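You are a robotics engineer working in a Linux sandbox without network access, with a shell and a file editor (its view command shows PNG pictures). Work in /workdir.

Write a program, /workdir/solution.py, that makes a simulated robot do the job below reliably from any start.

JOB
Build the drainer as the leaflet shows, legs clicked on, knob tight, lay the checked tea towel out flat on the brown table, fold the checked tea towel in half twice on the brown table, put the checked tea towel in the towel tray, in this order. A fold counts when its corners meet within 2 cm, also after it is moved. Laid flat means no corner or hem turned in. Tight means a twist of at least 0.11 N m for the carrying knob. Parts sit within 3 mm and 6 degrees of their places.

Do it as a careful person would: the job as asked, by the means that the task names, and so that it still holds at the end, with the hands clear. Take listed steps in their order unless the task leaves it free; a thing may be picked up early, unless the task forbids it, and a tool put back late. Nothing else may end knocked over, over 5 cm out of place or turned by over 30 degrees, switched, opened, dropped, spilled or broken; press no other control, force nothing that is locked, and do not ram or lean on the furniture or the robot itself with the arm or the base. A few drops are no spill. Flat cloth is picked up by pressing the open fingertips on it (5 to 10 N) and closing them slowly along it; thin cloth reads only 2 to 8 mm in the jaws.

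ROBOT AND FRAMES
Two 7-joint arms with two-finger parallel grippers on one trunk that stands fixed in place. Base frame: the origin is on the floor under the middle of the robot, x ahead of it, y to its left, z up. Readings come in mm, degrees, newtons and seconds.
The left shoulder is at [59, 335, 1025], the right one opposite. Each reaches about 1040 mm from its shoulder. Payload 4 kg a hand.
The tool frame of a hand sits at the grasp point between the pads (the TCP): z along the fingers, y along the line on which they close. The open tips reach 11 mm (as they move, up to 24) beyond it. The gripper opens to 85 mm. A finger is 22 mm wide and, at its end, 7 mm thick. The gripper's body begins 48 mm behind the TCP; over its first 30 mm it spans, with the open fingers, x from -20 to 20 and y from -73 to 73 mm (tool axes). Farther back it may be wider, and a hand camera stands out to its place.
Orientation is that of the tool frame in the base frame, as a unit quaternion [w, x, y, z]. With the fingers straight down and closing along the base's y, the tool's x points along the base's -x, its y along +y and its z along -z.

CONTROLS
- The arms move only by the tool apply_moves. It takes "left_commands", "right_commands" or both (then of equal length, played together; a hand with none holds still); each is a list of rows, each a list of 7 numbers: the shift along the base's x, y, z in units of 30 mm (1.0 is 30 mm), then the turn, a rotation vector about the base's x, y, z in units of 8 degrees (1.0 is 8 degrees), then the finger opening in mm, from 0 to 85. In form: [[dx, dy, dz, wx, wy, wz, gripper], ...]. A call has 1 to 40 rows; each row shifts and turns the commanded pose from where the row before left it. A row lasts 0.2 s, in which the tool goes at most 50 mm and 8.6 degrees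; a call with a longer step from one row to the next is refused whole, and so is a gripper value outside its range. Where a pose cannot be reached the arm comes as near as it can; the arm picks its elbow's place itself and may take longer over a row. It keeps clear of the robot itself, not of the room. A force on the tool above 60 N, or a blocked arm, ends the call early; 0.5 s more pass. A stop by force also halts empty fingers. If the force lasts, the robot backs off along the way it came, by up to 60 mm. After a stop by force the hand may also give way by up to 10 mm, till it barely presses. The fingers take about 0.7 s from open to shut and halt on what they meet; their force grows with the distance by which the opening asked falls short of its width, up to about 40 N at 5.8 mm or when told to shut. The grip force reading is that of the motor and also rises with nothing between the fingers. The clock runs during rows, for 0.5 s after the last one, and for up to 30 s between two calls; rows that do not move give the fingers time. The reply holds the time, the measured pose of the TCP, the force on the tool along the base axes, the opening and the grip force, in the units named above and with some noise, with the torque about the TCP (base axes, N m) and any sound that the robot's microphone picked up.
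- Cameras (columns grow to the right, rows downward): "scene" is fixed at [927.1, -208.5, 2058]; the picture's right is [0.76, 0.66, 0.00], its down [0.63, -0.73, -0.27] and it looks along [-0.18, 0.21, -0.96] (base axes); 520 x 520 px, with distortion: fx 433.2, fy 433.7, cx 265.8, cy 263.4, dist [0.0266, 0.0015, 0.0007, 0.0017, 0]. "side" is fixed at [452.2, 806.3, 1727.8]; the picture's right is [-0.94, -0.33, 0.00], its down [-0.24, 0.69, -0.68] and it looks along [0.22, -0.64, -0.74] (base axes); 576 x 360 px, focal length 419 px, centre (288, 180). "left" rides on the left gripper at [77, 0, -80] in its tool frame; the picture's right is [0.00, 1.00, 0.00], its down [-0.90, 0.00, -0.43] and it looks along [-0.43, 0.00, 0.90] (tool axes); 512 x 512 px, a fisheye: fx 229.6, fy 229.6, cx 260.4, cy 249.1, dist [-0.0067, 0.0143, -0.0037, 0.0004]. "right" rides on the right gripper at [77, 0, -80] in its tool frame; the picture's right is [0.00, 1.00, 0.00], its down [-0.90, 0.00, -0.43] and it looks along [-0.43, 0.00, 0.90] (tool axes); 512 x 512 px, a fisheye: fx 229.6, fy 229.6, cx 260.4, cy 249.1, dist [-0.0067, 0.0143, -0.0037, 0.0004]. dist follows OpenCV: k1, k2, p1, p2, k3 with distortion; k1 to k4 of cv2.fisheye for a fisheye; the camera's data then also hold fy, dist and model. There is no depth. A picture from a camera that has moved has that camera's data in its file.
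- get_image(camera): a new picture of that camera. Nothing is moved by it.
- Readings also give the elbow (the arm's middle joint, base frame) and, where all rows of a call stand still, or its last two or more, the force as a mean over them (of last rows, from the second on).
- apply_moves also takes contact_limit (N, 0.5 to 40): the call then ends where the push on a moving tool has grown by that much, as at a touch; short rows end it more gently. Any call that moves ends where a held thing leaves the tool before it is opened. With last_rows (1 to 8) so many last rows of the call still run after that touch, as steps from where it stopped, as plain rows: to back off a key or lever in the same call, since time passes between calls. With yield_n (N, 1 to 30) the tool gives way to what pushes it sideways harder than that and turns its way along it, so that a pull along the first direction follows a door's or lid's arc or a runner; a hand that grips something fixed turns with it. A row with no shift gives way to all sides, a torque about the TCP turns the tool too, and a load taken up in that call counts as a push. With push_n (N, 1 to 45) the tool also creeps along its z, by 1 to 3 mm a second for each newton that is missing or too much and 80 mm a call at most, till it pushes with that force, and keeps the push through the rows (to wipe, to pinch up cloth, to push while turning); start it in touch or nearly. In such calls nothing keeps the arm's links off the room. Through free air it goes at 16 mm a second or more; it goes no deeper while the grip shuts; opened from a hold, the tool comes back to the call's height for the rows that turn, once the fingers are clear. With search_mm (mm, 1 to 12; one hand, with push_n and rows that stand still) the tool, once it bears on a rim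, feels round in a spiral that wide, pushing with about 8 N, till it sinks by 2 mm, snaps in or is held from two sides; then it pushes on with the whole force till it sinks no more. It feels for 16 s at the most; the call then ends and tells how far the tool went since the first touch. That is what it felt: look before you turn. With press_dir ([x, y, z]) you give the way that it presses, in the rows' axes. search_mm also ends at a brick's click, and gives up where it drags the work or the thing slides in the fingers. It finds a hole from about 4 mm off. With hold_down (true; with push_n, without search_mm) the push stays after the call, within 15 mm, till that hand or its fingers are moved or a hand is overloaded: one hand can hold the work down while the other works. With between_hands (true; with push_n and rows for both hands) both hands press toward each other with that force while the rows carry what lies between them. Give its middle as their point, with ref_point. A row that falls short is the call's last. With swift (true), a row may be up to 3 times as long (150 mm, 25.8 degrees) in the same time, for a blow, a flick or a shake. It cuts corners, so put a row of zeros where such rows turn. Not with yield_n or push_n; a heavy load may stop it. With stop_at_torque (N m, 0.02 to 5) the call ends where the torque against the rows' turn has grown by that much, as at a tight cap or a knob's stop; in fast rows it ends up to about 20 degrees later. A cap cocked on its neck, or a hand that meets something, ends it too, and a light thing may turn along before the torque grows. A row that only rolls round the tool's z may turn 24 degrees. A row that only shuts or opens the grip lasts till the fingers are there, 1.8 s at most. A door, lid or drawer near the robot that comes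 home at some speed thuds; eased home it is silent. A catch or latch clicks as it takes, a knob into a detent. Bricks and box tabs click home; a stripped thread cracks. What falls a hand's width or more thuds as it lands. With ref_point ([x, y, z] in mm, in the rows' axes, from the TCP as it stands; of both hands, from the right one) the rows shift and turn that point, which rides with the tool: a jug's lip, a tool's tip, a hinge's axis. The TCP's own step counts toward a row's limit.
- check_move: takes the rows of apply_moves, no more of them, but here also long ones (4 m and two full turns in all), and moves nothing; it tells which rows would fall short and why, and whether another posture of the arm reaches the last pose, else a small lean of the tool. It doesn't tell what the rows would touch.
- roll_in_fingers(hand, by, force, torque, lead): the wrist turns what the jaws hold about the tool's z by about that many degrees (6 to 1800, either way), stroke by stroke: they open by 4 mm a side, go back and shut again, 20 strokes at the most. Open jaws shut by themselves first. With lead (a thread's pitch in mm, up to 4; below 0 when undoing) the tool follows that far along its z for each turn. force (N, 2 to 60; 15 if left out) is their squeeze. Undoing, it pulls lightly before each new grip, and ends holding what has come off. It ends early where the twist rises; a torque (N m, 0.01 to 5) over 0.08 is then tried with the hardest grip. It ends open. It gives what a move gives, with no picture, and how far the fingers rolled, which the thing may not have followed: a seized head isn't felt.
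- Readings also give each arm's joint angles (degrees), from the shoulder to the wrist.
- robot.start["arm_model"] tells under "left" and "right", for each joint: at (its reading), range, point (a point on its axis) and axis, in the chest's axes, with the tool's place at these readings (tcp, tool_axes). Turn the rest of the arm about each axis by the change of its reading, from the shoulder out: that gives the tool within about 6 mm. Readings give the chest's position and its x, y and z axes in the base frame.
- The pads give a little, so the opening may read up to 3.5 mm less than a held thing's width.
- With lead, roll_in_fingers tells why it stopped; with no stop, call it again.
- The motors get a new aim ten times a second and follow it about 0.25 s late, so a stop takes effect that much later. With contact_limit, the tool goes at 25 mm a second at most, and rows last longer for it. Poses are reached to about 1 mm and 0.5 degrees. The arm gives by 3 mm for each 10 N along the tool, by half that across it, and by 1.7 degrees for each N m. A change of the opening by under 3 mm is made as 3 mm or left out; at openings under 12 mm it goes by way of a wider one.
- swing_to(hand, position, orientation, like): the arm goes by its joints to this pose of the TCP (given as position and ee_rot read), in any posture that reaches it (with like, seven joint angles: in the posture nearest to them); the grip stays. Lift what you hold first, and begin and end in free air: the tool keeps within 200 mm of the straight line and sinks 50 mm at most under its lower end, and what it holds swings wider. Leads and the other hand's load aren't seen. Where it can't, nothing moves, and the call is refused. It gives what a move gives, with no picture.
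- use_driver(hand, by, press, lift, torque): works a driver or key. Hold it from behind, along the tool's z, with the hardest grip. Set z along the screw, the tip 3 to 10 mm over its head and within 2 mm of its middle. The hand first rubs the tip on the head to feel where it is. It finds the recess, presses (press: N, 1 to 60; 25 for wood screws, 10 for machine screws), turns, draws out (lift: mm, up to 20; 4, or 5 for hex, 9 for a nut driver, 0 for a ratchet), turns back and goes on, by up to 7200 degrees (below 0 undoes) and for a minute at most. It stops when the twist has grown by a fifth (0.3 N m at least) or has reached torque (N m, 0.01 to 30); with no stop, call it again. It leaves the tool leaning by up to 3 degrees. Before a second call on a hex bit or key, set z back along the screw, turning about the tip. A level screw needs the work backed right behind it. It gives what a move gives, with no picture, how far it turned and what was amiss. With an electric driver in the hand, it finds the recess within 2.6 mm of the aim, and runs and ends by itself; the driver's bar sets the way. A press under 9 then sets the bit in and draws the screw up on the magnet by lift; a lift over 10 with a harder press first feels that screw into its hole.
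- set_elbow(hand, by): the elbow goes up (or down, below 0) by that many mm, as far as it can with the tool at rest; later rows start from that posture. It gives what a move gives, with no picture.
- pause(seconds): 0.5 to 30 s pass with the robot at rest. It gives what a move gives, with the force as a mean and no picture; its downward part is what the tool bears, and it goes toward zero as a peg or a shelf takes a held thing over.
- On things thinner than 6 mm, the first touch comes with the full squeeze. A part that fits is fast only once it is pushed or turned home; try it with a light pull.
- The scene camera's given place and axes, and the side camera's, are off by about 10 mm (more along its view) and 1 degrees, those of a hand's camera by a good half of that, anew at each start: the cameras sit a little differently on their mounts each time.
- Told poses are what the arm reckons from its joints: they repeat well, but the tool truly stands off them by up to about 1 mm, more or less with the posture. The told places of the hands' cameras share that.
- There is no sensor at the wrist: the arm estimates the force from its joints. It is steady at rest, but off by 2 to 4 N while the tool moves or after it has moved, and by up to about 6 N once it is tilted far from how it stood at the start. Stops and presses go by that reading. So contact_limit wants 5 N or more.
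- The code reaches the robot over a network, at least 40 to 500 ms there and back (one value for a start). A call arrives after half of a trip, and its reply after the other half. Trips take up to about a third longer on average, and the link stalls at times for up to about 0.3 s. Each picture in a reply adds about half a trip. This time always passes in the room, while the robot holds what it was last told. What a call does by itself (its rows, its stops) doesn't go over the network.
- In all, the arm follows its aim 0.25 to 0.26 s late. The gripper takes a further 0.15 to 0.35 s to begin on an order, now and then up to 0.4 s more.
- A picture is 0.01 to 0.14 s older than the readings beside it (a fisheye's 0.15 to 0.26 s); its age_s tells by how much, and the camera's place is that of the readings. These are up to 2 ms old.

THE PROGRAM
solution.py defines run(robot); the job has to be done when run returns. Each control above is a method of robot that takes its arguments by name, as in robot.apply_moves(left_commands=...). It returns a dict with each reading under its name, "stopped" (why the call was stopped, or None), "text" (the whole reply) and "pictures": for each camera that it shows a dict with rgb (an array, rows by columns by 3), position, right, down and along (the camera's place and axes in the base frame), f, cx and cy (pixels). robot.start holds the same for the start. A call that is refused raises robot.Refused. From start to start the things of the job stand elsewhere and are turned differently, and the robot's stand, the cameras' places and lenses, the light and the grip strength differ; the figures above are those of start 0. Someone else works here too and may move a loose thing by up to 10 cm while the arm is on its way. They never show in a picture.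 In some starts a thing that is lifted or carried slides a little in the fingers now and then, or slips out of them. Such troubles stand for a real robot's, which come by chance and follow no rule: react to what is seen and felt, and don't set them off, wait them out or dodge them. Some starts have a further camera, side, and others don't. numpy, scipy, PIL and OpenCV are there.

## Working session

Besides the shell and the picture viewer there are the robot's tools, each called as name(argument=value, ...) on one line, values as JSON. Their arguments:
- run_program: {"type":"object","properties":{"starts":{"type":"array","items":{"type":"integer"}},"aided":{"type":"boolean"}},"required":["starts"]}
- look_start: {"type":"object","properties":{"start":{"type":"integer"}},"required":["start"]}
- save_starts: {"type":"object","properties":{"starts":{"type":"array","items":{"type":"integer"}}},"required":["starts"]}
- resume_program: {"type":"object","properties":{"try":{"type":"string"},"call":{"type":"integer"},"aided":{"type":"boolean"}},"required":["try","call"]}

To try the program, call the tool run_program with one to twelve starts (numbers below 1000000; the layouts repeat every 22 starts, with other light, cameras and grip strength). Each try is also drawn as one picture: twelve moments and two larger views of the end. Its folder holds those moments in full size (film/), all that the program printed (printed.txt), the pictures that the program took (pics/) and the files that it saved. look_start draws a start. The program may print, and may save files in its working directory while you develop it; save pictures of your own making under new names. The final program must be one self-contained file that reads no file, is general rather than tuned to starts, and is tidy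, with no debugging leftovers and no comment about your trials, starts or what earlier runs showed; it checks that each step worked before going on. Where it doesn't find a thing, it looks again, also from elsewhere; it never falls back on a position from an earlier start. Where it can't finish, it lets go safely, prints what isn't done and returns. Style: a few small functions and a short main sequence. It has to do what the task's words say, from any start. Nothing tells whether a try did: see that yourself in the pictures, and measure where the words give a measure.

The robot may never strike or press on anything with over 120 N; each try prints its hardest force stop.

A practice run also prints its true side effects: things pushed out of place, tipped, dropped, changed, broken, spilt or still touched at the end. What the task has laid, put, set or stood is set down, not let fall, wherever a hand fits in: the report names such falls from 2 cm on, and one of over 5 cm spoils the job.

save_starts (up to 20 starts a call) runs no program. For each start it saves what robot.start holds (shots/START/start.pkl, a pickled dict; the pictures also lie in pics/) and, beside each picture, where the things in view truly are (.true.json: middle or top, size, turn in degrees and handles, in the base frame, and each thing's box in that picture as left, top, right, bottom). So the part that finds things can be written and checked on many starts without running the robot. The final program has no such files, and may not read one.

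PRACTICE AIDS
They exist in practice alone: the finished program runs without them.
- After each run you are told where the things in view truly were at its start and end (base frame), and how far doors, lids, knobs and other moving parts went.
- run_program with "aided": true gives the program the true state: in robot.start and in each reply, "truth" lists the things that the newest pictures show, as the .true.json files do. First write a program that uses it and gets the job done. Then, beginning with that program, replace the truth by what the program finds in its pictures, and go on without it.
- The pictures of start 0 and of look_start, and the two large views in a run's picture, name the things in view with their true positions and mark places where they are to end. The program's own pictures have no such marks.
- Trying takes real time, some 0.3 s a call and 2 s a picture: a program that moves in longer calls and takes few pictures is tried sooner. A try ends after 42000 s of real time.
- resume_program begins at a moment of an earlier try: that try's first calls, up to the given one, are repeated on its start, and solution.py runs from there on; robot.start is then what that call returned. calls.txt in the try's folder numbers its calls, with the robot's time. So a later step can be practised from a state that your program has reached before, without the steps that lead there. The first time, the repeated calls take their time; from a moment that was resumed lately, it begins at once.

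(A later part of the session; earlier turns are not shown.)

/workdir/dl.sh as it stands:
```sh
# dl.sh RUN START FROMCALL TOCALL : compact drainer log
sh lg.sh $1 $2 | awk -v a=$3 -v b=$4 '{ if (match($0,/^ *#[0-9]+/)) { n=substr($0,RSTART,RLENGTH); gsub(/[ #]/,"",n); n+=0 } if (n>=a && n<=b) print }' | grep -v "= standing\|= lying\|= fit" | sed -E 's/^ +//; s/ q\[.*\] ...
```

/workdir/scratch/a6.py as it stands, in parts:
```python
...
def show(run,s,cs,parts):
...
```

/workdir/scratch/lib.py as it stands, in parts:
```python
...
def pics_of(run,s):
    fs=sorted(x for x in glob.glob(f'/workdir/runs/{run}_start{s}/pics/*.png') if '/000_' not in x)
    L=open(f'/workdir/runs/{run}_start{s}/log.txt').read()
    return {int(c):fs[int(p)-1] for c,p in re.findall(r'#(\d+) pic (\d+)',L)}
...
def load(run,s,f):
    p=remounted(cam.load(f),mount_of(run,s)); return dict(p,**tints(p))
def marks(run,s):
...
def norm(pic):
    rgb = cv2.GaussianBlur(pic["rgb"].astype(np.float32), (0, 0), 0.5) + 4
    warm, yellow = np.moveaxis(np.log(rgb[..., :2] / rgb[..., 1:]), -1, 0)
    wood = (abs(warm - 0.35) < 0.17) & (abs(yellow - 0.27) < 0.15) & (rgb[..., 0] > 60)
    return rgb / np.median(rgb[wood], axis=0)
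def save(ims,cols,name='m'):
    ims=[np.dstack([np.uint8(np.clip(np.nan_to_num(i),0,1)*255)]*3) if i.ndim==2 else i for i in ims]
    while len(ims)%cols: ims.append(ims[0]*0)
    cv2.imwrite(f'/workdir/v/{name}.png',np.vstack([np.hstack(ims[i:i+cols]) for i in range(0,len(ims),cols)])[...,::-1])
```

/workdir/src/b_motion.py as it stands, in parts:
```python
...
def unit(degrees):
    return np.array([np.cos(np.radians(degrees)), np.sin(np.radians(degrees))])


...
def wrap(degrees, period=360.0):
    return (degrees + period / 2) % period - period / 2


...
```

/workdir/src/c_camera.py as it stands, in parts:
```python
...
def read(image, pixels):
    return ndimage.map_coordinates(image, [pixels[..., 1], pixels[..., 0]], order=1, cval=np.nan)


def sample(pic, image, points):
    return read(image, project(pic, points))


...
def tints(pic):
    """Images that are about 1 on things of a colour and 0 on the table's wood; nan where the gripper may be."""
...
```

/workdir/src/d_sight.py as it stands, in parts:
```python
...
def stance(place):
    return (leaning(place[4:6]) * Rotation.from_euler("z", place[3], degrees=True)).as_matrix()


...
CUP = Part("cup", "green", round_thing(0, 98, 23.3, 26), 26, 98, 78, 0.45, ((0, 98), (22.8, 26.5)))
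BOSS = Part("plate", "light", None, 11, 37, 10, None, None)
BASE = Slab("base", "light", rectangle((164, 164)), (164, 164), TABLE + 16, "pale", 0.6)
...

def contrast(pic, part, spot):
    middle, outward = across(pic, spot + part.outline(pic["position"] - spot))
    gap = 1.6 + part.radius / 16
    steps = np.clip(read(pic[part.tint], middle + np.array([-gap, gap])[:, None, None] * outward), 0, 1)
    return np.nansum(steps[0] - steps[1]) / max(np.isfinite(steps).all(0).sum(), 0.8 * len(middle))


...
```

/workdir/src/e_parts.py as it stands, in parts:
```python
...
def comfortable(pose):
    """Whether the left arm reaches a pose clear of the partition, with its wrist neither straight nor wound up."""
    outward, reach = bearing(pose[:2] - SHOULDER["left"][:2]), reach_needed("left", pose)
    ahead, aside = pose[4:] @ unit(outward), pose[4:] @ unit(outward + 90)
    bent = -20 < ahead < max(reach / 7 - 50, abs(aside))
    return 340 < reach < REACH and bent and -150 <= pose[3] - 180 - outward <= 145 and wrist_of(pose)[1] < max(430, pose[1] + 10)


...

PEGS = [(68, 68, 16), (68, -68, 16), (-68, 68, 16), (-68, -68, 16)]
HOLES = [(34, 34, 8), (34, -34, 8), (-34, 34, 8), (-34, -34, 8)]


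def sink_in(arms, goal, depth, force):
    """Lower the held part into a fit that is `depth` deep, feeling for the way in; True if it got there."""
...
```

```bash
cd /workdir && sed -i 's/max(430, pose\[1\] + 10)/max(380, pose[1] + 10)/' src/e_parts.py && python3 - <<'E'
import json,glob,scipy
print(scipy.__version__)
done=set()
for f in sorted(glob.glob('/workdir/runs/025_start200/truth*.json'))+sorted(glob.glob('/workdir/runs/025_start208/truth*.json'))[-30:]:
    for t in json.load(open(f)):
        k=(t['name'],(t.get('tilt') or 0)>3)
        if k not in done and t['name'] in('cutlery cup','hole plate'): done.add(k); print(t)
E
for s in 201 205; do echo == $s; grep -n "held thing left\|heard" runs/025_start$s/log.txt | grep -v "snap" | sed -E 's/ q\[[^]]*\] e-?[0-9]+//; s/\.[0-9]([],])/\1/g' | cut -c1-200 | head -5; done; grep -c "held thing left" runs/02[1-5]*/log.txt | grep -v ":0" | tr '\n' ' '; cat dev/clear.py
```

```text
1.16.1
{'name': 'hole plate', 'centre': [809.0, 345.0, 755.0], 'size': [160.0, 160.0, 31.0], 'yaw': -97.0, 'tilt': 0, 'foot_top_z': [740.0, 771.0]}
{'name': 'cutlery cup', 'centre': [647.0, 204.0, 789.0], 'size': [52.0, 52.0, 98.0], 'yaw': -64.0, 'tilt': 0, 'foot_top_z': [740.0, 838.0]}
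{'name': 'cutlery cup', 'centre': [533.0, 82.0, 766.0], 'size': [52.0, 52.0, 98.0], 'yaw': -11.0, 'tilt': 90, 'foot_top_z': [732.0, 800.0]}
== 201
735:    #446 958s r [530,-39,807] w 84.8/0 F [0,0,-0]  stopped in row 3 (right hand): the held thing left the tool; the commanded pose is now the measured one (right joints allow a turn about the tool
824:   #502 1076s r [532,-46,809] w 85.2/0 F [-0,0,-1]  stopped in row 3 (right hand): the held thing left the tool; the commanded pose is now the measured one (right joints allow a turn about the too
971:   #585 1250s l [797,91,1012] w 0.0/34 F [-0,-0,0]  stopped in row 7 (left hand): the held thing left the tool; the commanded pose is now the measured one (left joints allow a turn about the tool'
972:   #585 1250s r [721,-77,1012] w 2.0/42 F [0,-0,-2]  stopped in row 7 (left hand): the held thing left the tool; the commanded pose is now the measured one (left joints allow a turn about the tool
== 205
1272:   #718 1384s l [829,214,776] w 2.5/35 F [-0,0,1]  stopped in row 2 (right hand): the held thing left the tool; the commanded pose is now the measured one (left joints allow a turn about the tool
1273:   #718 1384s r [800,-214,778] w 0.0/22 F [1,-0,0]  stopped in row 2 (right hand): the held thing left the tool; the commanded pose is now the measured one (left joints allow a turn about the too
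1283:   #727 1402s r [796,-206,778] w 0.0/34 F [-0,2,0]  stopped in row 2 (right hand): the held thing left the tool; the commanded pose is now the measured one (right joints allow a turn about the to
runs/021_start133/log.txt:3 runs/021_start135/log.txt:3 runs/021_start136/log.txt:2 runs/021_start137/log.txt:5 runs/021_start138/log.txt:8 runs/021_start145/log.txt:2 runs/021_start146/log.txt:1 runs/021_start147/log.txt:2 runs/021_start151/log.txt:2 runs/022_start134/log.txt:1 runs/022_start135/log.txt:5 runs/022_start137/log.txt:4 runs/022_start146/log.txt:2 runs/022_start148/log.txt:2 runs/022_start149/log.txt:2 runs/022_start151/log.txt:5 runs/024_start146/log.txt:1 runs/025_start200/log.txt:3 runs/025_start201/log.txt:4 runs/025_start202/log.txt:8 runs/025_start203/log.txt:4 runs/025_start204/log.txt:2 runs/025_start205/log.txt:3 runs/025_start206/log.txt:2 runs/025_start207/log.txt:6 runs/025_start208/log.txt:3 runs/025_start209/log.txt:1 runs/025_start211/log.txt:2 def truth(A, cam='scene'): return A.robot.get_image(camera=cam)['truth']
BASES = [(610,358),(622,393),(617,394),(618,369),(598,336),(610,387),(621,420),(601,355),(610,360),(615,342),(613,371),(612,368),(621,352),(627,373),(608,363),(622,400),(618,418),(616,348),(614,362),(614,406),(614,421),(614,411)]
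def layout_no(robot):
    b = [t for t in robot.start['truth'] if t['name'] == 'drainer base'][0]['centre'][:2]
    return int(np.argmin(np.linalg.norm(np.array(BASES) - b, axis=1)))
def clear_table(A):
    names = ('cutlery cup', 'drainer leg', 'carrying knob', 'marker ring')
    home = {h: pose_of(h, (474, 230 * SIDE[h]), 936, 0, (10, 0)) for h in HANDS}
    A.move(home, swift=True, step=100, turn=24)
    def job(h, t):
        x, y, _ = t['centre']
        az = bearing(np.array([x - 59, y - 335 * SIDE[h]])); lean = max(0, (np.hypot(x - 59, y - 335 * SIDE[h]) - 660) / 5)
        z = {98: 822, 66: 790, 9: 743}[int(max(t['size'][2], 9))] if t.get('tilt', 0) < 30 else 743; w = min(85, t['size'][0] + 18)
        g = pose_of(h, (x, y), z, az * (lean > 0), unit(az) * lean); up = shifted(g, z=861 - g[2] + (45 if z > 800 else 0))
        out = up.copy(); out[0] = 430; out[1] = SIDE[h] * max(y * SIDE[h], 110)
        a = A.aim[h]
        tr = [(a + (up - a) * s, w) for s in (.25, .5, .75, 1)] + [(up + (g - up) * s, w) for s in (.4, .8, 1, 1)] + [(g, 0)] * 3 + [(g + (up - g) * s, 0) for s in (.5, 1)]
        return tr + [(up + (out - up) * s, 0) for s in (.33, .66, 1, 1)] + [(out, w + 5)]
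    T = [t for t in A.robot.start['truth'] if t['name'] in names]
    for sweep in range(3):
        for group in ([t for t in T if t['name'] == names[0]], [t for t in T if t['name'] != names[0]]):
            group.sort(key=lambda t: -t['centre'][1])
            while group:
                a = group.pop(0); far = [t for t in group if a['centre'][1] - t['centre'][1] > 175 and t['centre'][1] < 90 and a['centre'][1] > -60]
                if far:
                    group.remove(far[0]); A.play({'left': job('left', a), 'right': job('right', far[0])}, swift=True)
                else:
                    h = 'left' if a['centre'][1] > 20 else 'right'; o = 'right' if h == 'left' else 'left'; tr = job(h, a); b = A.aim[o].copy()
                    A.play({h: tr, o: [(b + (home[o] - b) * min(1, (i + 1) / 3), A.opening[o]) for i in range(len(tr))]}, swift=True)
        T = [t for t in truth(A) if t['name'] in names and t['centre'][2] > 735 and t['centre'][0] > 495]
        log('left over', A.reply['time'], [(t['name'], t['centre']) for t in T])
        if not T: break
_play, _row = Arms.play, Arms.row
def long_row(self, hand, pose, opening):
    before, after = turn_of(self.aim[hand]), turn_of(pose)
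    shift = pose[:3] - self.aim[hand][:3] - after.apply([0, 0, TIP]) + before.apply([0, 0, TIP])
    turn = (after * before.inv()).as_rotvec(degrees=True)
    self.aim[hand], self.opening[hand] = np.array(pose, float), opening
    return [*map(float, shift / 30), *map(float, turn / 8), float(opening)]
def play(self, tracks, **o):
    Arms.row = long_row if o.get('swift') else _row
    return _play(self, tracks, **o)
Arms.play = play
```

```bash
cd /workdir && python3 - <<'E'
def sub(f,a,b):
    s=open(f).read(); assert s.count(a)==1,(f,a,s.count(a)); open(f,'w').write(s.replace(a,b))
f='src/d_sight.py'
sub(f,'"light", None, 11, 37,','"light", None, 11, 31,')
sub(f,'''

def contrast(''','''PEGS = [(68, 68, 16), (68, -68, 16), (-68, 68, 16), (-68, -68, 16)]   # in the drainer's plan, and above the table
HOLES = [(34, 34, 8), (34, -34, 8), (-34, 34, 8), (-34, -34, 8)]


def contrast(''')
open(f,'a').write('''

def plate_match(pic, places, gap):
    """For each of many places, the share of the plate's edge and holes across which the picture darkens."""
    edge = [(80 * unit(side) + along * unit(side + 90), unit(side)) for side in range(0, 360, 90) for along in range(-70, 71, 20)]
    edge += [(hole[:2] + 27 * unit(side), -unit(side)) for hole in HOLES for side in range(0, 360, 40)]
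    points, outward = np.moveaxis(edge, 1, 0)
    leans = Rotation.from_rotvec(np.c_[places[:, 5], -places[:, 4], 0 * places[:, 0]], degrees=True)
    axes = (leans * Rotation.from_euler("z", places[:, 3:4], degrees=True)).as_matrix()[..., :2].transpose(0, 2, 1)
    image = np.log(np.maximum(1.5 * pic["light"] + 1, 1.3))
    inner, outer = (sample(pic, image, places[:, None, :3] + (points + way * outward) @ axes) for way in (-gap, gap))
    return np.nan_to_num(np.clip((inner - outer) / 0.4, -0.5, 1) * (inner > 0.7)).mean(1)


def tilted_plate(pics, low, high):
    """The plate's place within these bounds, at any tilt, by breeding the best of many guesses; None if it does not show."""
    rng = np.random.default_rng()
    places = rng.uniform(low, high, (50000, 6))
    for gap in np.geomspace(7, 1.5, 14):
        scores = np.mean([plate_match(pic, places, gap) for pic in pics], axis=0)
        best = places[np.argsort(-scores)[:int(12 * gap ** 2)]]
        places = rng.choice(best, 5000) + rng.normal(size=(5000, 6)) * gap ** 1.5 * [0.25, 0.25, 0.35, 0.2, 0.35, 0.35]
    return np.median(best, axis=0) if scores.max() > 0.5 else None
''')
sub('src/e_parts.py','''PEGS = [(68, 68, 16), (68, -68, 16), (-68, 68, 16), (-68, -68, 16)]
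HOLES = [(34, 34, 8), (34, -34, 8), (-34, 34, 8), (-34, -34, 8)]


''','')
E
cat > scratch/t9.py <<'E'
exec(open('/workdir/scratch/lib.py').read())
import time
from multiprocessing import Pool
def rays(p):
    v,u=np.indices((512,512)); x=(u-p['cx'])/p['f']; y=(v-p['cy'])/p['fy']; r=np.hypot(x,y)+1e-9; t=np.linspace(0,1.7,400); th=np.interp(r,t*np.polyval([*p['dist'][::-1],1],t**2),t)
    return np.stack([np.sin(th)*x/r,np.sin(th)*y/r,np.cos(th)],-1)@np.array([p['right'],p['down'],p['along']])
def hit(p,D,place):
    R=stance(place); o=(p['position']-place[:3])@R; d=D@R; q=o+d*(-o[2]/d[...,2:]); a=np.abs(q[...,:2])
    return a.max(-1),np.linalg.norm(a-34,axis=-1)
def job(a):
    s,k=a; r=np.random.default_rng(s*10+k); M=marks('025',s); P=pics_of('025',s)
    t,c,pl=[m for m in M if m[0]=='put_plate_on'][0]; t,c2,flat=[m for m in M if m[0]=='try_plate'][0]
    true=[np.r_[pl[0]+r.uniform(90,130),pl[1]+r.uniform(-25,25),792,r.uniform(-15,15),-r.uniform(25,40),r.uniform(-8,8)],np.r_[pl[:2]+r.uniform(-25,25,2),828,r.uniform(-15,15),r.uniform(-3,3,2)],np.r_[pl[:2]+[30,0]+r.uniform(-15,15,2),795,r.uniform(-15,15),r.uniform(-30,30,2)]][k]
    pics=[]
    for cc in (c,[x for x in sorted(P) if x>c][0],c2)[::2]:
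        p=load('025',s,P[cc]); D=rays(p); im=p['rgb'].astype(float); m,h=hit(p,D,flat); white=np.median(im[(m<76)&(h>31)],0); wood=np.median(im[(m>90)&(m<100)],0)
        im[m<88]=wood; m,h=hit(p,D,true); sh=cv2.GaussianBlur(np.float32(hit(p,D,np.r_[true[:2]+[-15,10],748,true[3],0,0])[0]<75),(0,0),6); im*=1-.4*sh[...,None]
        w=cv2.GaussianBlur(np.float32((m<80)&(h>27)),(0,0),.9)[...,None]; im=im*(1-w)+w*white*r.uniform(.8,1); p['rgb']=np.uint8(im); pics.append(dict(p,**tints(p)))
    t=time.time(); got=tilted_plate(pics,[pl[0]-60,pl[1]-130,746,-45,-45,-45],[870,pl[1]+130,830,45,45,45])
    return '%d %d %s t%.0f true %.2f'%(s,k,None if got is None else np.round(np.r_[got[:3]-true[:3],wrap(got[3]-true[3],90),got[4:]-true[4:]],1).tolist(),time.time()-t,np.mean([plate_match(p,true[None],1.5) for p in pics])),pics[0]['rgb'][20:300,100:420]
with Pool(2) as p: R=p.map(job,[(s,k) for s in (201,203,206,208) for k in range(3)])
print('\n'.join(r[0] for r in R)); save([r[1] for r in R[:6]],6)
E
time python3 scratch/t9.py
```

```text
201 0 [0.1, 0.1, -0.1, -0.0, -0.2, -0.1] t7 true 0.85
201 1 None t7 true 0.45
201 2 [-0.0, 0.1, 0.4, 0.1, -0.7, -0.4] t8 true 0.62
203 0 [-0.0, 0.3, -0.2, -0.1, -0.2, -0.2] t7 true 0.89
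203 1 [-0.1, 0.2, 0.5, -0.1, -0.5, -1.0] t7 true 0.55
203 2 [0.2, -0.3, 0.2, 0.4, -0.6, 0.6] t7 true 0.64
206 0 [0.7, 0.3, -1.2, -0.1, 0.1, 0.1] t7 true 0.89
206 1 [0.4, -0.3, 0.3, -0.2, -1.5, 0.6] t7 true 0.60
206 2 [0.3, 0.4, 0.9, 0.0, -0.4, 0.4] t7 true 0.67
208 0 [0.1, 0.1, 0.1, 0.0, 0.0, -0.1] t8 true 0.81
208 1 [-0.1, 0.5, -1.0, 0.2, 0.3, -0.5] t7 true 0.52
208 2 [-0.1, 0.2, 0.0, 0.2, 0.0, 0.4] t6 true 0.58
real	0m46.791s
user	1m16.303s
sys	0m7.152s
```

```bash
cd /workdir; ls; wc -l src/*.py dev/*.py; cat mk.sh
```

```text
__pycache__
cl.sh
dev
dl.sh
lg.sh
mk.sh
pics
runs
scratch
shots
solution.py
src
src_022
src_024
src_025
start0
t.py
tmp_m.py
v
    28 src/a_head.py
   161 src/b_motion.py
    53 src/c_camera.py
   220 src/d_sight.py
   461 src/e_parts.py
   474 src/f_cloth.py
    29 src/z_main.py
    45 dev/base0.py
    53 dev/cam.py
    43 dev/clear.py
    73 dev/cloth0.py
    30 dev/ctrace.py
    55 dev/dbg.py
    10 dev/dtrace.py
   105 dev/exp1.py
    16 dev/exp10.py
   156 dev/exp2.py
   141 dev/exp3.py
     8 dev/exp4.py
    14 dev/exp5.py
    15 dev/exp6.py
    15 dev/exp7.py
    31 dev/exp8.py
    19 dev/exp9.py
    64 dev/fake.py
    24 dev/kin.py
    11 dev/mont.py
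    57 dev/trace.py
  2411 total
cd /workdir; cat src/[a-z]_*.py "$@" > solution.py; python3 -m py_compile solution.py && wc -l solution.py
```

```bash
cd /workdir; cat src/a_*.py src/b_*.py src/c_*.py
```

```text
from collections import namedtuple

import cv2
import numpy as np
from scipy import ndimage, optimize
from scipy.spatial.transform import Rotation

HANDS = ("left", "right")
SIDE = {"left": 1, "right": -1}
SHOULDER = {hand: np.array([59.0, 335.0 * SIDE[hand], 1025.0]) for hand in HANDS}
FINGERS_DOWN = Rotation.from_quat([0, 1, 0, 0])
DOWN = [0, 0, -1]
TIP = 24.0            # from the TCP to the shut fingertips
HAND_LENGTH = 333.5   # from the wrist to the shut fingertips
REACH = 710.0         # from the shoulder to the wrist
WRIST_DOWN = [15, 22, 20, 90, -10, 68, 0]   # joint angles of two postures with the elbow up
WRIST_BACK = [-5, 25, 0, 112, 100, -60, 5]
TABLE = 740.0
OVER_CUPS = TABLE + 110
OVER_KNOB = TABLE + 175


class Unfinished(Exception):
    """A step cannot be done."""


class Lost(Exception):
    """A part is not where it should be: it has left the fingers, or none is standing."""


# ---------------------------------------------------------------- motion
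# A pose holds the place of the shut fingertips, the hand's yaw, and its lean:
# a level vector that points where the fingers point, as long as the angle.

def unit(degrees):
    return np.array([np.cos(np.radians(degrees)), np.sin(np.radians(degrees))])


def bearing(v):
    return np.degrees(np.arctan2(v[1], v[0]))


def wrap(degrees, period=360.0):
    return (degrees + period / 2) % period - period / 2


def leaning(lean):
    return Rotation.from_rotvec([lean[1], -lean[0], 0], degrees=True)


def turn_of(pose):
    return leaning(pose[4:6]) * Rotation.from_euler("z", pose[3], degrees=True) * FINGERS_DOWN


def posed(tip, turn, rough_yaw):
    """The pose with this turn; its yaw is the one within half a turn of `rough_yaw`."""
    along = turn.apply([0, 0, 1])
    lean = unit(bearing(along)) * np.degrees(np.arccos(np.clip(-along[2], -1, 1)))
    yaw = bearing((leaning(lean).inv() * turn).apply([-1, 0, 0]))
    return np.array([*tip, rough_yaw + wrap(yaw - rough_yaw), *lean])


def tip_loss(width):
    """How much shorter the fingers are at this opening."""
    return np.interp(width, [16, 34, 52, 85], [0, 1, 3.7, 13])


def shifted(pose, x=0.0, y=0.0, z=0.0):
    return pose + np.array([x, y, z, 0, 0, 0])


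def raised(pose, z):
    return shifted(pose, z=max(0.0, z - pose[2]))


def wrist_of(pose):
    return pose[:3] - turn_of(pose).apply([0, 0, HAND_LENGTH])


def reach_needed(hand, pose):
    return np.linalg.norm(wrist_of(pose) - SHOULDER[hand])


def in_reach(hand, pose, towards=None):
    """The pose, leaning on `towards` (or away from the shoulder) as far as it takes to reach it."""
    way = np.r_[0, 0, 0, 0, unit(bearing(pose[:2] - SHOULDER[hand][:2]) if towards is None else towards)]
    while reach_needed(hand, pose) > REACH and np.linalg.norm(pose[4:]) < 80:
        pose = pose + way
    return pose


def pose_of(hand, xy, z, heading=0.0, lean=(0.0, 0.0), towards=None):
    """A pose in reach with the hand's camera on the side of `heading`."""
    return in_reach(hand, np.array([xy[0], xy[1], z, heading + 180 * SIDE[hand], *lean], float), towards)


class Arms:
    """Plays paths of poses on the two arms and keeps the newest readings."""

    def __init__(self, robot):
        self.robot = robot
        self.carried = None   # the width of the part in the left hand
        self.opening = {h: float(np.clip(robot.start[h + "_width"], 0, 85)) for h in HANDS}
        self.aim = {h: np.zeros(6) for h in HANDS}
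        self.mount = {h: np.zeros(6) for h in HANDS}
        for hand in HANDS:
            forearm = np.array(robot.start[hand + "_position"][:2]) - robot.start[hand + "_elbow"][:2]
            self.aim[hand][3] = bearing(forearm) + SIDE[hand] * (180 - robot.start[hand + "_joint angles"][6])
        self.take(robot.start)

    def pose(self, hand):
        w, x, y, z = self.reply[hand + "_ee_rot"]
        turn = Rotation.from_quat([x, y, z, w])
        return posed(self.reply[hand + "_position"] + turn.apply([0, 0, TIP]), turn, self.aim[hand][3])

    def width(self, hand):
        return self.reply[hand + "_width"]

    def heard(self, sound):
        return any(line.startswith("heard") and sound in line for line in self.reply["text"].splitlines())

    def take(self, reply, exact=False):
        """Note a reply. After a plain move the aim is only nudged towards the noisy reading."""
        self.reply = reply
        for hand in HANDS:
            error = self.pose(hand) - self.aim[hand]
            self.aim[hand] += error * (0.3 if exact and np.abs(error).max() < 2.5 else 1.0)

    def row(self, hand, pose, opening):
        before, after = turn_of(self.aim[hand]), turn_of(pose)
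        shift = pose[:3] - self.aim[hand][:3] - after.apply([0, 0, TIP]) + before.apply([0, 0, TIP])
        turn = (after * before.inv()).as_rotvec(degrees=True)
        self.aim[hand], self.opening[hand] = np.array(pose, float), opening
        shift, turn = shift / max(1, np.linalg.norm(shift) / 49), turn / max(1, np.linalg.norm(turn) / 8.5)
        return [*map(float, shift / 30), *map(float, turn / 8), float(opening)]

    def play(self, tracks, **options):
        """Play one pose and opening per row for each hand; False if that was cut short."""
        for first in range(0, len(next(iter(tracks.values()))), 40):
            yaws = {hand: self.aim[hand][3] for hand in tracks}
            commands = {hand + "_commands": [self.row(hand, *step) for step in track[first:first + 40]]
                        for hand, track in tracks.items()}
            reply = self.robot.apply_moves(**commands, **options)
            for hand in tracks if reply["stopped"] else ():
                self.aim[hand][3] = (self.aim[hand][3] + yaws[hand]) / 2
            self.take(reply, exact=not reply["stopped"] and "push_n" not in options)
            if self.carried and abs(self.width("left") - self.carried) > 4:
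                self.carried = None
                raise Lost
            if reply["stopped"] or "out of reach" in reply["text"]:
                return False
        return True

    def move(self, paths, opening=None, step=45.0, turn=8.0, **options):
        """Move each hand in `paths` through its poses, the hands keeping pace with each other."""
        paths = {h: [self.aim[h], *np.atleast_2d(p)] for h, p in paths.items()}
        tracks = {h: [] for h in paths}
        for k in range(1, len(next(iter(paths.values())))):
            spans = [p[k] - p[k - 1] for p in paths.values()]
            rows = max(max(np.linalg.norm(s[:3]) / step, np.linalg.norm(s[3:]) / turn) for s in spans)
            shares = np.linspace(0, 1, max(1, int(np.ceil(rows))) + 1)[1:]
            for (hand, path), span in zip(paths.items(), spans):
                width = self.opening[hand] if opening is None else opening
                tracks[hand] += [(path[k - 1] + s * span, width) for s in shares]
        return self.play(tracks, **options)

    def swing(self, hand, pose, posture):
        """Go to a pose in free air: by the joints, to the posture nearest to the given one, or else straight."""
        turn = turn_of(pose)
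        try:
            reply = self.robot.swing_to(hand=hand, position=(pose[:3] - turn.apply([0, 0, TIP])).tolist(),
                                        orientation=np.roll(turn.as_quat(), 1).tolist(), like=posture)
        except self.robot.Refused:
            self.move({hand: pose})
        else:
            self.aim[hand] = pose.copy()
            self.take(reply)

    def lift_elbow(self, hand):
        self.take(self.robot.set_elbow(hand=hand, by=300), exact=True)

    def fingers(self, hands, openings, **options):
        """Stand still while the fingers go through these openings, one per row."""
        return self.play({h: [(self.aim[h].copy(), w) for w in openings] for h in hands}, **options)

    def picture(self, hand):
        self.robot.pause(seconds=0.5)
        pic = remounted(self.robot.get_image(camera=hand)["pictures"][hand], self.mount[hand])
        return dict(pic, **tints(pic))


# ---------------------------------------------------------------- cameras

def project(pic, points):
    """Pixels (column, row) of points in the base frame, in a hand's fisheye picture."""
    local = (np.asarray(points, float) - pic["position"]) @ np.array([pic["right"], pic["down"], pic["along"]]).T
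    radius = np.linalg.norm(local[..., :2], axis=-1, keepdims=True) + 1e-9
    angle = np.arctan2(radius, local[..., 2:])
    scale = angle * np.polyval([*pic["dist"][::-1], 1], angle ** 2) / radius
    return local[..., :2] * scale * [pic["f"], pic["fy"]] + [pic["cx"], pic["cy"]]


def remounted(pic, mount):
    """The picture with its camera shifted and turned in its own axes."""
    axes = np.array([pic["right"], pic["down"], pic["along"]])
    right, down, along = Rotation.from_rotvec(mount[3:], degrees=True).as_matrix().T @ axes
    return dict(pic, position=pic["position"] + mount[:3] @ axes, right=right, down=down, along=along)


def read(image, pixels):
    return ndimage.map_coordinates(image, [pixels[..., 1], pixels[..., 0]], order=1, cval=np.nan)


def sample(pic, image, points):
    return read(image, project(pic, points))


def grid(low, high, z, grain):
    x, y = np.meshgrid(np.arange(low[0], high[0], grain), np.arange(low[1], high[1], grain), indexing="ij")
    return np.stack([x, y, np.full(x.shape, float(z))], -1)


def disc(radius):
    return cv2.getStructuringElement(cv2.MORPH_ELLIPSE, (2 * int(radius) + 1,) * 2)


def tints(pic):
    """Images that are about 1 on things of a colour and 0 on the table's wood; nan where the gripper may be."""
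    rgb = cv2.GaussianBlur(pic["rgb"].astype(np.float32), (0, 0), 0.5) + 4
    warm, yellow = np.moveaxis(np.log(rgb[..., :2] / rgb[..., 1:]), -1, 0)
    wood = (abs(warm - 0.35) < 0.17) & (abs(yellow - 0.27) < 0.15) & (rgb[..., 0] > 60)
    r, g, b = np.moveaxis(rgb / np.median(rgb[wood], axis=0), -1, 0)
    green = np.clip(np.log(g / r) * 2 - 0.9, 0, 1) * (b < 1.35 * g)
    no_cup = 1 - cv2.dilate(cv2.morphologyEx(green, cv2.MORPH_CLOSE, disc(4)), disc(1))
    images = {"green": green, "light": (b - 1) / 1.5, "blue": np.minimum(1, np.log(b / g) / 0.7), "wood": 1 + np.log(r / b) / 0.6,
              "yellow": np.clip(np.log(g / b) / 0.35, 0, 1) * np.clip(2 * g - 1, 0, 1),
              "pale": np.clip(np.log(b / r) / 0.35, 0, 1) * np.clip(2 * b - 2, 0, 1) * (1 - green),
              "dark": np.clip(np.minimum(0.6 - 0.92 * r + 0.32 * b + 0.9 * np.log(b / r), 2.2 - b), 0, 1) * no_cup,
              "red": np.log(r / g) - np.maximum(0, np.log(g / b)), "white": (g - 1) / 1.3 * (r > 1.1)}
    rows, columns = np.indices(r.shape) - np.reshape([pic["cy"], pic["cx"]], (2, 1, 1))
    hidden = (np.hypot(rows, columns) > 1.08 * pic["f"]) | (rows > 0.16 * pic["f"])
    return {name: np.where(hidden, np.nan, image) for name, image in images.items()}
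```

```bash
cd /workdir; cat src/d_*.py src/z_main.py
```

```text
# ---------------------------------------------------------------- outlines
# A thing's place is laid out like a hand's pose. An outline takes the eye's
# position in the thing's frame and gives short directed pieces of its edge.

def stance(place):
    return (leaning(place[4:6]) * Rotation.from_euler("z", place[3], degrees=True)).as_matrix()


def placed(place, points):
    return place[:3] + np.asarray(points, float) @ stance(place).T


def pieces(line):
    return np.stack([line[:-1], line[1:]], 1)


def rectangle(size):
    """The top edges of a slab, but for those whose side face is in view."""
    def outline(eye):
        found = []
        for k in range(4):
            out, half, length = unit(90 * k), size[k % 2] / 2, size[1 - k % 2] / 2 - 6
            if eye[:2] @ out < half - 3:
                line = out * half + np.outer(np.linspace(-length, length, 21), unit(90 * k + 90))
                found.append(pieces(np.c_[line, np.zeros(21)]))
        return np.concatenate(found)
    return outline


def round_thing(bottom, top, bottom_radius, top_radius):
    def outline(eye):
        away = bearing(-eye)
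        overhang = (top_radius - bottom_radius) * (eye[2] - top) / (top - bottom)
        graze = np.degrees(np.arccos(-min(1, (top_radius + overhang) / (np.linalg.norm(eye[:2]) + 1e-9))))
        far = np.c_[top_radius * unit(away + np.linspace(-graze, graze, 15)).T, np.full(15, top)]
        near = np.c_[bottom_radius * unit(away + np.linspace(graze, 360 - graze, 6)).T, np.full(6, bottom)]
        sides = [np.linspace(far[-1], near[0], 7), near, np.linspace(near[-1], far[0], 7)]
        return np.concatenate([pieces(line) for line in [far, *sides[:3 * int(graze < 140)]]])
    return outline


def across(pic, edge):
    """The middle and the outward direction, in the picture, of each piece of an edge."""
    ends = project(pic, edge)
    along = ends[..., 1, :] - ends[..., 0, :]
    return ends.mean(-2), along[..., ::-1] * [-1, 1] / (np.linalg.norm(along, axis=-1, keepdims=True) + 1e-9)


def find_edge(pic, image, edge, reach):
    """Where `image` falls most steeply within `reach` pixels of each piece; no direction where it doesn't."""
    middle, outward = across(pic, edge)
    steps = np.arange(-reach - 3, reach + 3.1, 0.25)
    profile = read(image, middle[:, None] + steps[:, None] * outward[:, None])
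    fall = -ndimage.gaussian_filter1d(np.nan_to_num(profile), 3.2, axis=1, order=1)[:, 12:-12]
    seen = np.isfinite(profile).all(1) & (fall.max(1) > 0.012)
    return middle + steps[12 + fall.argmax(1), None] * outward, outward * seen[:, None]


def sighting(pic, thing, place, reach):
    """The pieces of a thing's outline, where the picture has them and which way they face."""
    edge = thing.outline((pic["position"] - place[:3]) @ stance(place))
    return edge, *find_edge(pic, pic[thing.tint], placed(place, edge), reach)


def misses(pic, place, edge, target, outward, bloom):
    return ((project(pic, placed(place, edge)).mean(1) - target) * outward).sum(1) + bloom * outward.any(1)


def fit(pic, thing, place, free, reaches):
    """Adjust the `free` numbers of a place to a picture; also gives the share of the outline that agrees."""
    place, change = np.array(place, float), np.eye(6)[free]
    for reach in reaches:
        seen = sighting(pic, thing, place, reach)
        result = optimize.least_squares(
            lambda x: np.r_[misses(pic, place + x[1:] @ change, *seen, x[0]), 1.5 * x[0], 0.03 * x[1:]],
            np.zeros(len(free) + 1), loss="cauchy", f_scale=max(0.7, reach / 4))
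        place += result.x[1:] @ change
    agreed = seen[2].any(1) & (np.abs(result.fun[:len(seen[0])]) < 1.2)
    return place, agreed.sum() / max(1, len(agreed))


def fit_mount(pics, thing, place):
    """How a camera sits on its hand, from several pictures of one thing; also its place and the share that agrees."""
    x, change = np.zeros(10), np.eye(6)[[0, 1, 3]]
    for reach in (14, 9, 5, 3, 2):
        seen = [sighting(remounted(pic, x[:6]), thing, place + x[6:9] @ change, reach) for pic in pics]

        def all_misses(x):
            found = [misses(remounted(p, x[:6]), place + x[6:9] @ change, *s, x[9]) for p, s in zip(pics, seen)]
            return np.concatenate([*found, x[:6] * [0.04, 0.04, 0.04, 0.4, 0.4, 0.4], x[9:]])

        result = optimize.least_squares(all_misses, x, loss="soft_l1", f_scale=reach / 6)
        x = result.x
    agreed = np.concatenate([s[2].any(1) for s in seen]) & (np.abs(result.fun[:-7]) < 1.2)
    return x[:6], place + x[6:9] @ change, agreed.mean()


# ---------------------------------------------------------------- things

Part = namedtuple("Part", "name tint outline radius height grip contrast profile")
Slab = namedtuple("Slab", "name tint outline size top mask solid")
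LEG = Part("leg", "dark", round_thing(0, 56, 8, 8), 8, 66, 36, 0.3, ((55, 56), (8, 4)))
KNOB = Part("knob", "dark", round_thing(50, 66, 14, 14), 14, 66, 47, 0.42, ((10, 11, 49, 50), (10.5, 6.5, 6.5, 14)))
RING = Part("ring", "yellow", round_thing(0, 9, 17, 17), 17, 9, 1, 0.45, None)
CUP = Part("cup", "green", round_thing(0, 98, 23.3, 26), 26, 98, 78, 0.45, ((0, 98), (22.8, 26.5)))
BOSS = Part("plate", "light", None, 11, 31, 10, None, None)
BASE = Slab("base", "light", rectangle((164, 164)), (164, 164), TABLE + 16, "pale", 0.6)
PLATE = Slab("plate", "light", rectangle((160, 160)), (160, 160), TABLE + 6, "pale", -0.6)
SEATED_PLATE = PLATE._replace(top=TABLE + 78, solid=0)
TRAY = Slab("tray", "blue", rectangle((310, 240)), (310, 240), TABLE + 30, "blue", 0)
PEGS = [(68, 68, 16), (68, -68, 16), (-68, 68, 16), (-68, -68, 16)]   # in the drainer's plan, and above the table
HOLES = [(34, 34, 8), (34, -34, 8), (-34, 34, 8), (-34, -34, 8)]


def contrast(pic, part, spot):
    middle, outward = across(pic, spot + part.outline(pic["position"] - spot))
    gap = 1.6 + part.radius / 16
    steps = np.clip(read(pic[part.tint], middle + np.array([-gap, gap])[:, None, None] * outward), 0, 1)
    return np.nansum(steps[0] - steps[1]) / max(np.isfinite(steps).all(0).sum(), 0.8 * len(middle))


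def circle(radius, z):
    return np.c_[radius * unit(np.arange(0, 360, 60)).T, np.full(6, z)]


def paint(image, pic, part, spot, value):
    """Paint over a part that stands on a spot."""
    body = spot + np.r_[circle(1.2 * part.radius, part.height), circle(part.radius, 0)]
    cv2.fillConvexPoly(image, cv2.convexHull(np.int32(np.round(project(pic, body)))), value)


def standing(pic, z):
    """The parts that a picture shows standing at height z, each with its place."""
    found, claimed = [], np.zeros(pic["dark"].shape, np.uint8)
    for part in (CUP, KNOB, LEG, RING):
        spots = grid((505, -300), (885, 575), z, 1.5 + part.radius / 8).reshape(-1, 3)
        spots = spots[np.linalg.norm(spots[:, :2] - pic["position"][:2], axis=1) < 270]
        rim = circle(0.8 * part.radius, 0.9 * part.height)
        near = ndimage.maximum_filter(np.nan_to_num(pic[part.tint]), 4)
        spots = spots[np.sum(sample(pic, near, spots[:, None] + rim) > 0.45, axis=1) > 4]
        for score, *spot in sorted(((contrast(pic, part, spot), *spot) for spot in spots), reverse=True):
            if score > part.contrast and not sample(pic, claimed, spot + rim.mean(0)[None])[0]:
                found.append((part, fit(pic, part, [*spot, 0, 0, 0], [0, 1], (3, 2))[0]))
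                paint(claimed, pic, part, spot, 1)
    return found


def scan(pic, tint, z, reach, grain, yaws, kernel):
    """The score and the place of the best match, on a level plane, of a kernel made from offsets along and across."""
    offsets = grid((-60, -60), (61, 61), 0, 1)[..., :2] * grain
    points = grid(pic["position"][:2] - reach - 60 * grain, pic["position"][:2] + reach + 60 * grain, z, grain)
    near = (np.linalg.norm(points[..., :2] - pic["position"][:2], axis=-1) < reach) & (points[..., 0] < 880)
    image = np.float32(np.nan_to_num(np.clip(sample(pic, pic[tint], points), 0, 1) - 0.5))
    matches = []
    for yaw in yaws:
        weights = np.float32(kernel(offsets @ unit(yaw), offsets @ unit(yaw + 90)))
        scores = cv2.filter2D(image, -1, weights) * near
        matches.append((scores.max(), *points.reshape(-1, 3)[scores.argmax()], yaw, 0, 0))
    score, *place = max(matches)
    return score, np.array(place)


def averaging(mask):
    return mask / mask.sum()


def lying(pic, slab):
    """The rough place of a rectangular thing in a picture, or None."""
    def kernel(x, y):
        beyond = np.maximum(abs(x) - slab.size[0] / 2, abs(y) - slab.size[1] / 2)
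        holes = np.hypot(abs(x) - 34, abs(y) - 34) < 20
        return averaging(abs(beyond + 9) < 5) - averaging(abs(beyond - 9) < 5) + slab.solid * averaging(holes)

    yaws = np.arange(-45, 45, 2) if slab.size[0] == slab.size[1] else np.arange(-90, 90, 3)
    score, place = scan(pic, slab.mask, slab.top, 260, max(slab.size) / 70, yaws, kernel)
    return place if score - abs(slab.solid) / 2 > 0.58 else None


def on_side(part, middle, ground, top):
    """The place of a part that lies with its top towards the bearing `top`."""
    return np.r_[middle[:2] - part.height / 2 * unit(top), ground + part.radius, top, -90 * unit(top)]


def axis_of(part, place):
    return placed(place, np.linspace((0, 0, 0), (0, 0, part.height), 9))


def fallen(pic, part, z, reach):
    """The place of a part that lies on its side at height z, or None."""
    def kernel(x, y):
        beyond = np.maximum(abs(x) - part.height / 2, abs(y) - np.interp(x + part.height / 2, *part.profile))
        return averaging(abs(beyond + 3.5) < 3) - averaging(abs(beyond - 4) < 3)

    score, place = scan(pic, part.tint, z + part.radius, reach, 1.2, np.arange(0, 360, 5), kernel)
    return on_side(part, place, z, place[3]) if score > 0.38 else None


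def plate_match(pic, places, gap):
    """For each of many places, the share of the plate's edge and holes across which the picture darkens."""
    edge = [(80 * unit(side) + along * unit(side + 90), unit(side)) for side in range(0, 360, 90) for along in range(-70, 71, 20)]
    edge += [(hole[:2] + 27 * unit(side), -unit(side)) for hole in HOLES for side in range(0, 360, 40)]
    points, outward = np.moveaxis(edge, 1, 0)
    leans = Rotation.from_rotvec(np.c_[places[:, 5], -places[:, 4], 0 * places[:, 0]], degrees=True)
    axes = (leans * Rotation.from_euler("z", places[:, 3:4], degrees=True)).as_matrix()[..., :2].transpose(0, 2, 1)
    image = np.log(np.maximum(1.5 * pic["light"] + 1, 1.3))
    inner, outer = (sample(pic, image, places[:, None, :3] + (points + way * outward) @ axes) for way in (-gap, gap))
    return np.nan_to_num(np.clip((inner - outer) / 0.4, -0.5, 1) * (inner > 0.7)).mean(1)


def tilted_plate(pics, low, high):
    """The plate's place within these bounds, at any tilt, by breeding the best of many guesses; None if it does not show."""
    rng = np.random.default_rng()
    places = rng.uniform(low, high, (50000, 6))
    for gap in np.geomspace(7, 1.5, 14):
        scores = np.mean([plate_match(pic, places, gap) for pic in pics], axis=0)
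        best = places[np.argsort(-scores)[:int(12 * gap ** 2)]]
        places = rng.choice(best, 5000) + rng.normal(size=(5000, 6)) * gap ** 1.5 * [0.25, 0.25, 0.35, 0.2, 0.35, 0.35]
    return np.median(best, axis=0) if scores.max() > 0.5 else None


# ---------------------------------------------------------------- the job

def clear_hands(arms):
    """Set down what a hand still holds, open both and take them out of the way."""
    arms.carried = None
    for hand in HANDS:
        if arms.opening[hand] == 0 and arms.width(hand) > 0.25:
            pose = arms.aim[hand]
            arms.move({hand: np.r_[max(pose[0], 560), pose[1], TABLE + 10, pose[3:]]}, contact_limit=7)
            arms.fingers([hand], [min(85, arms.width(hand) + 16)])
        arms.move({hand: overhead(arms, hand)})
        park(arms, hand)


def run(robot):
    arms = Arms(robot)
    to_do = ["build the drainer", "lay the towel flat, fold it twice and put it in the tray"]
    try:
        for hand in HANDS:
            arms.swing(hand, park_pose(hand), WRIST_DOWN)
        drainer = build_drainer(arms)
        to_do.pop(0)
        finish_towel(arms, drainer)
        to_do.pop(0)
    except (Unfinished, robot.Refused) as trouble:
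        print(f"Stopped, as {trouble}. Not done: {'; '.join(to_do)}.")
    clear_hands(arms)
```

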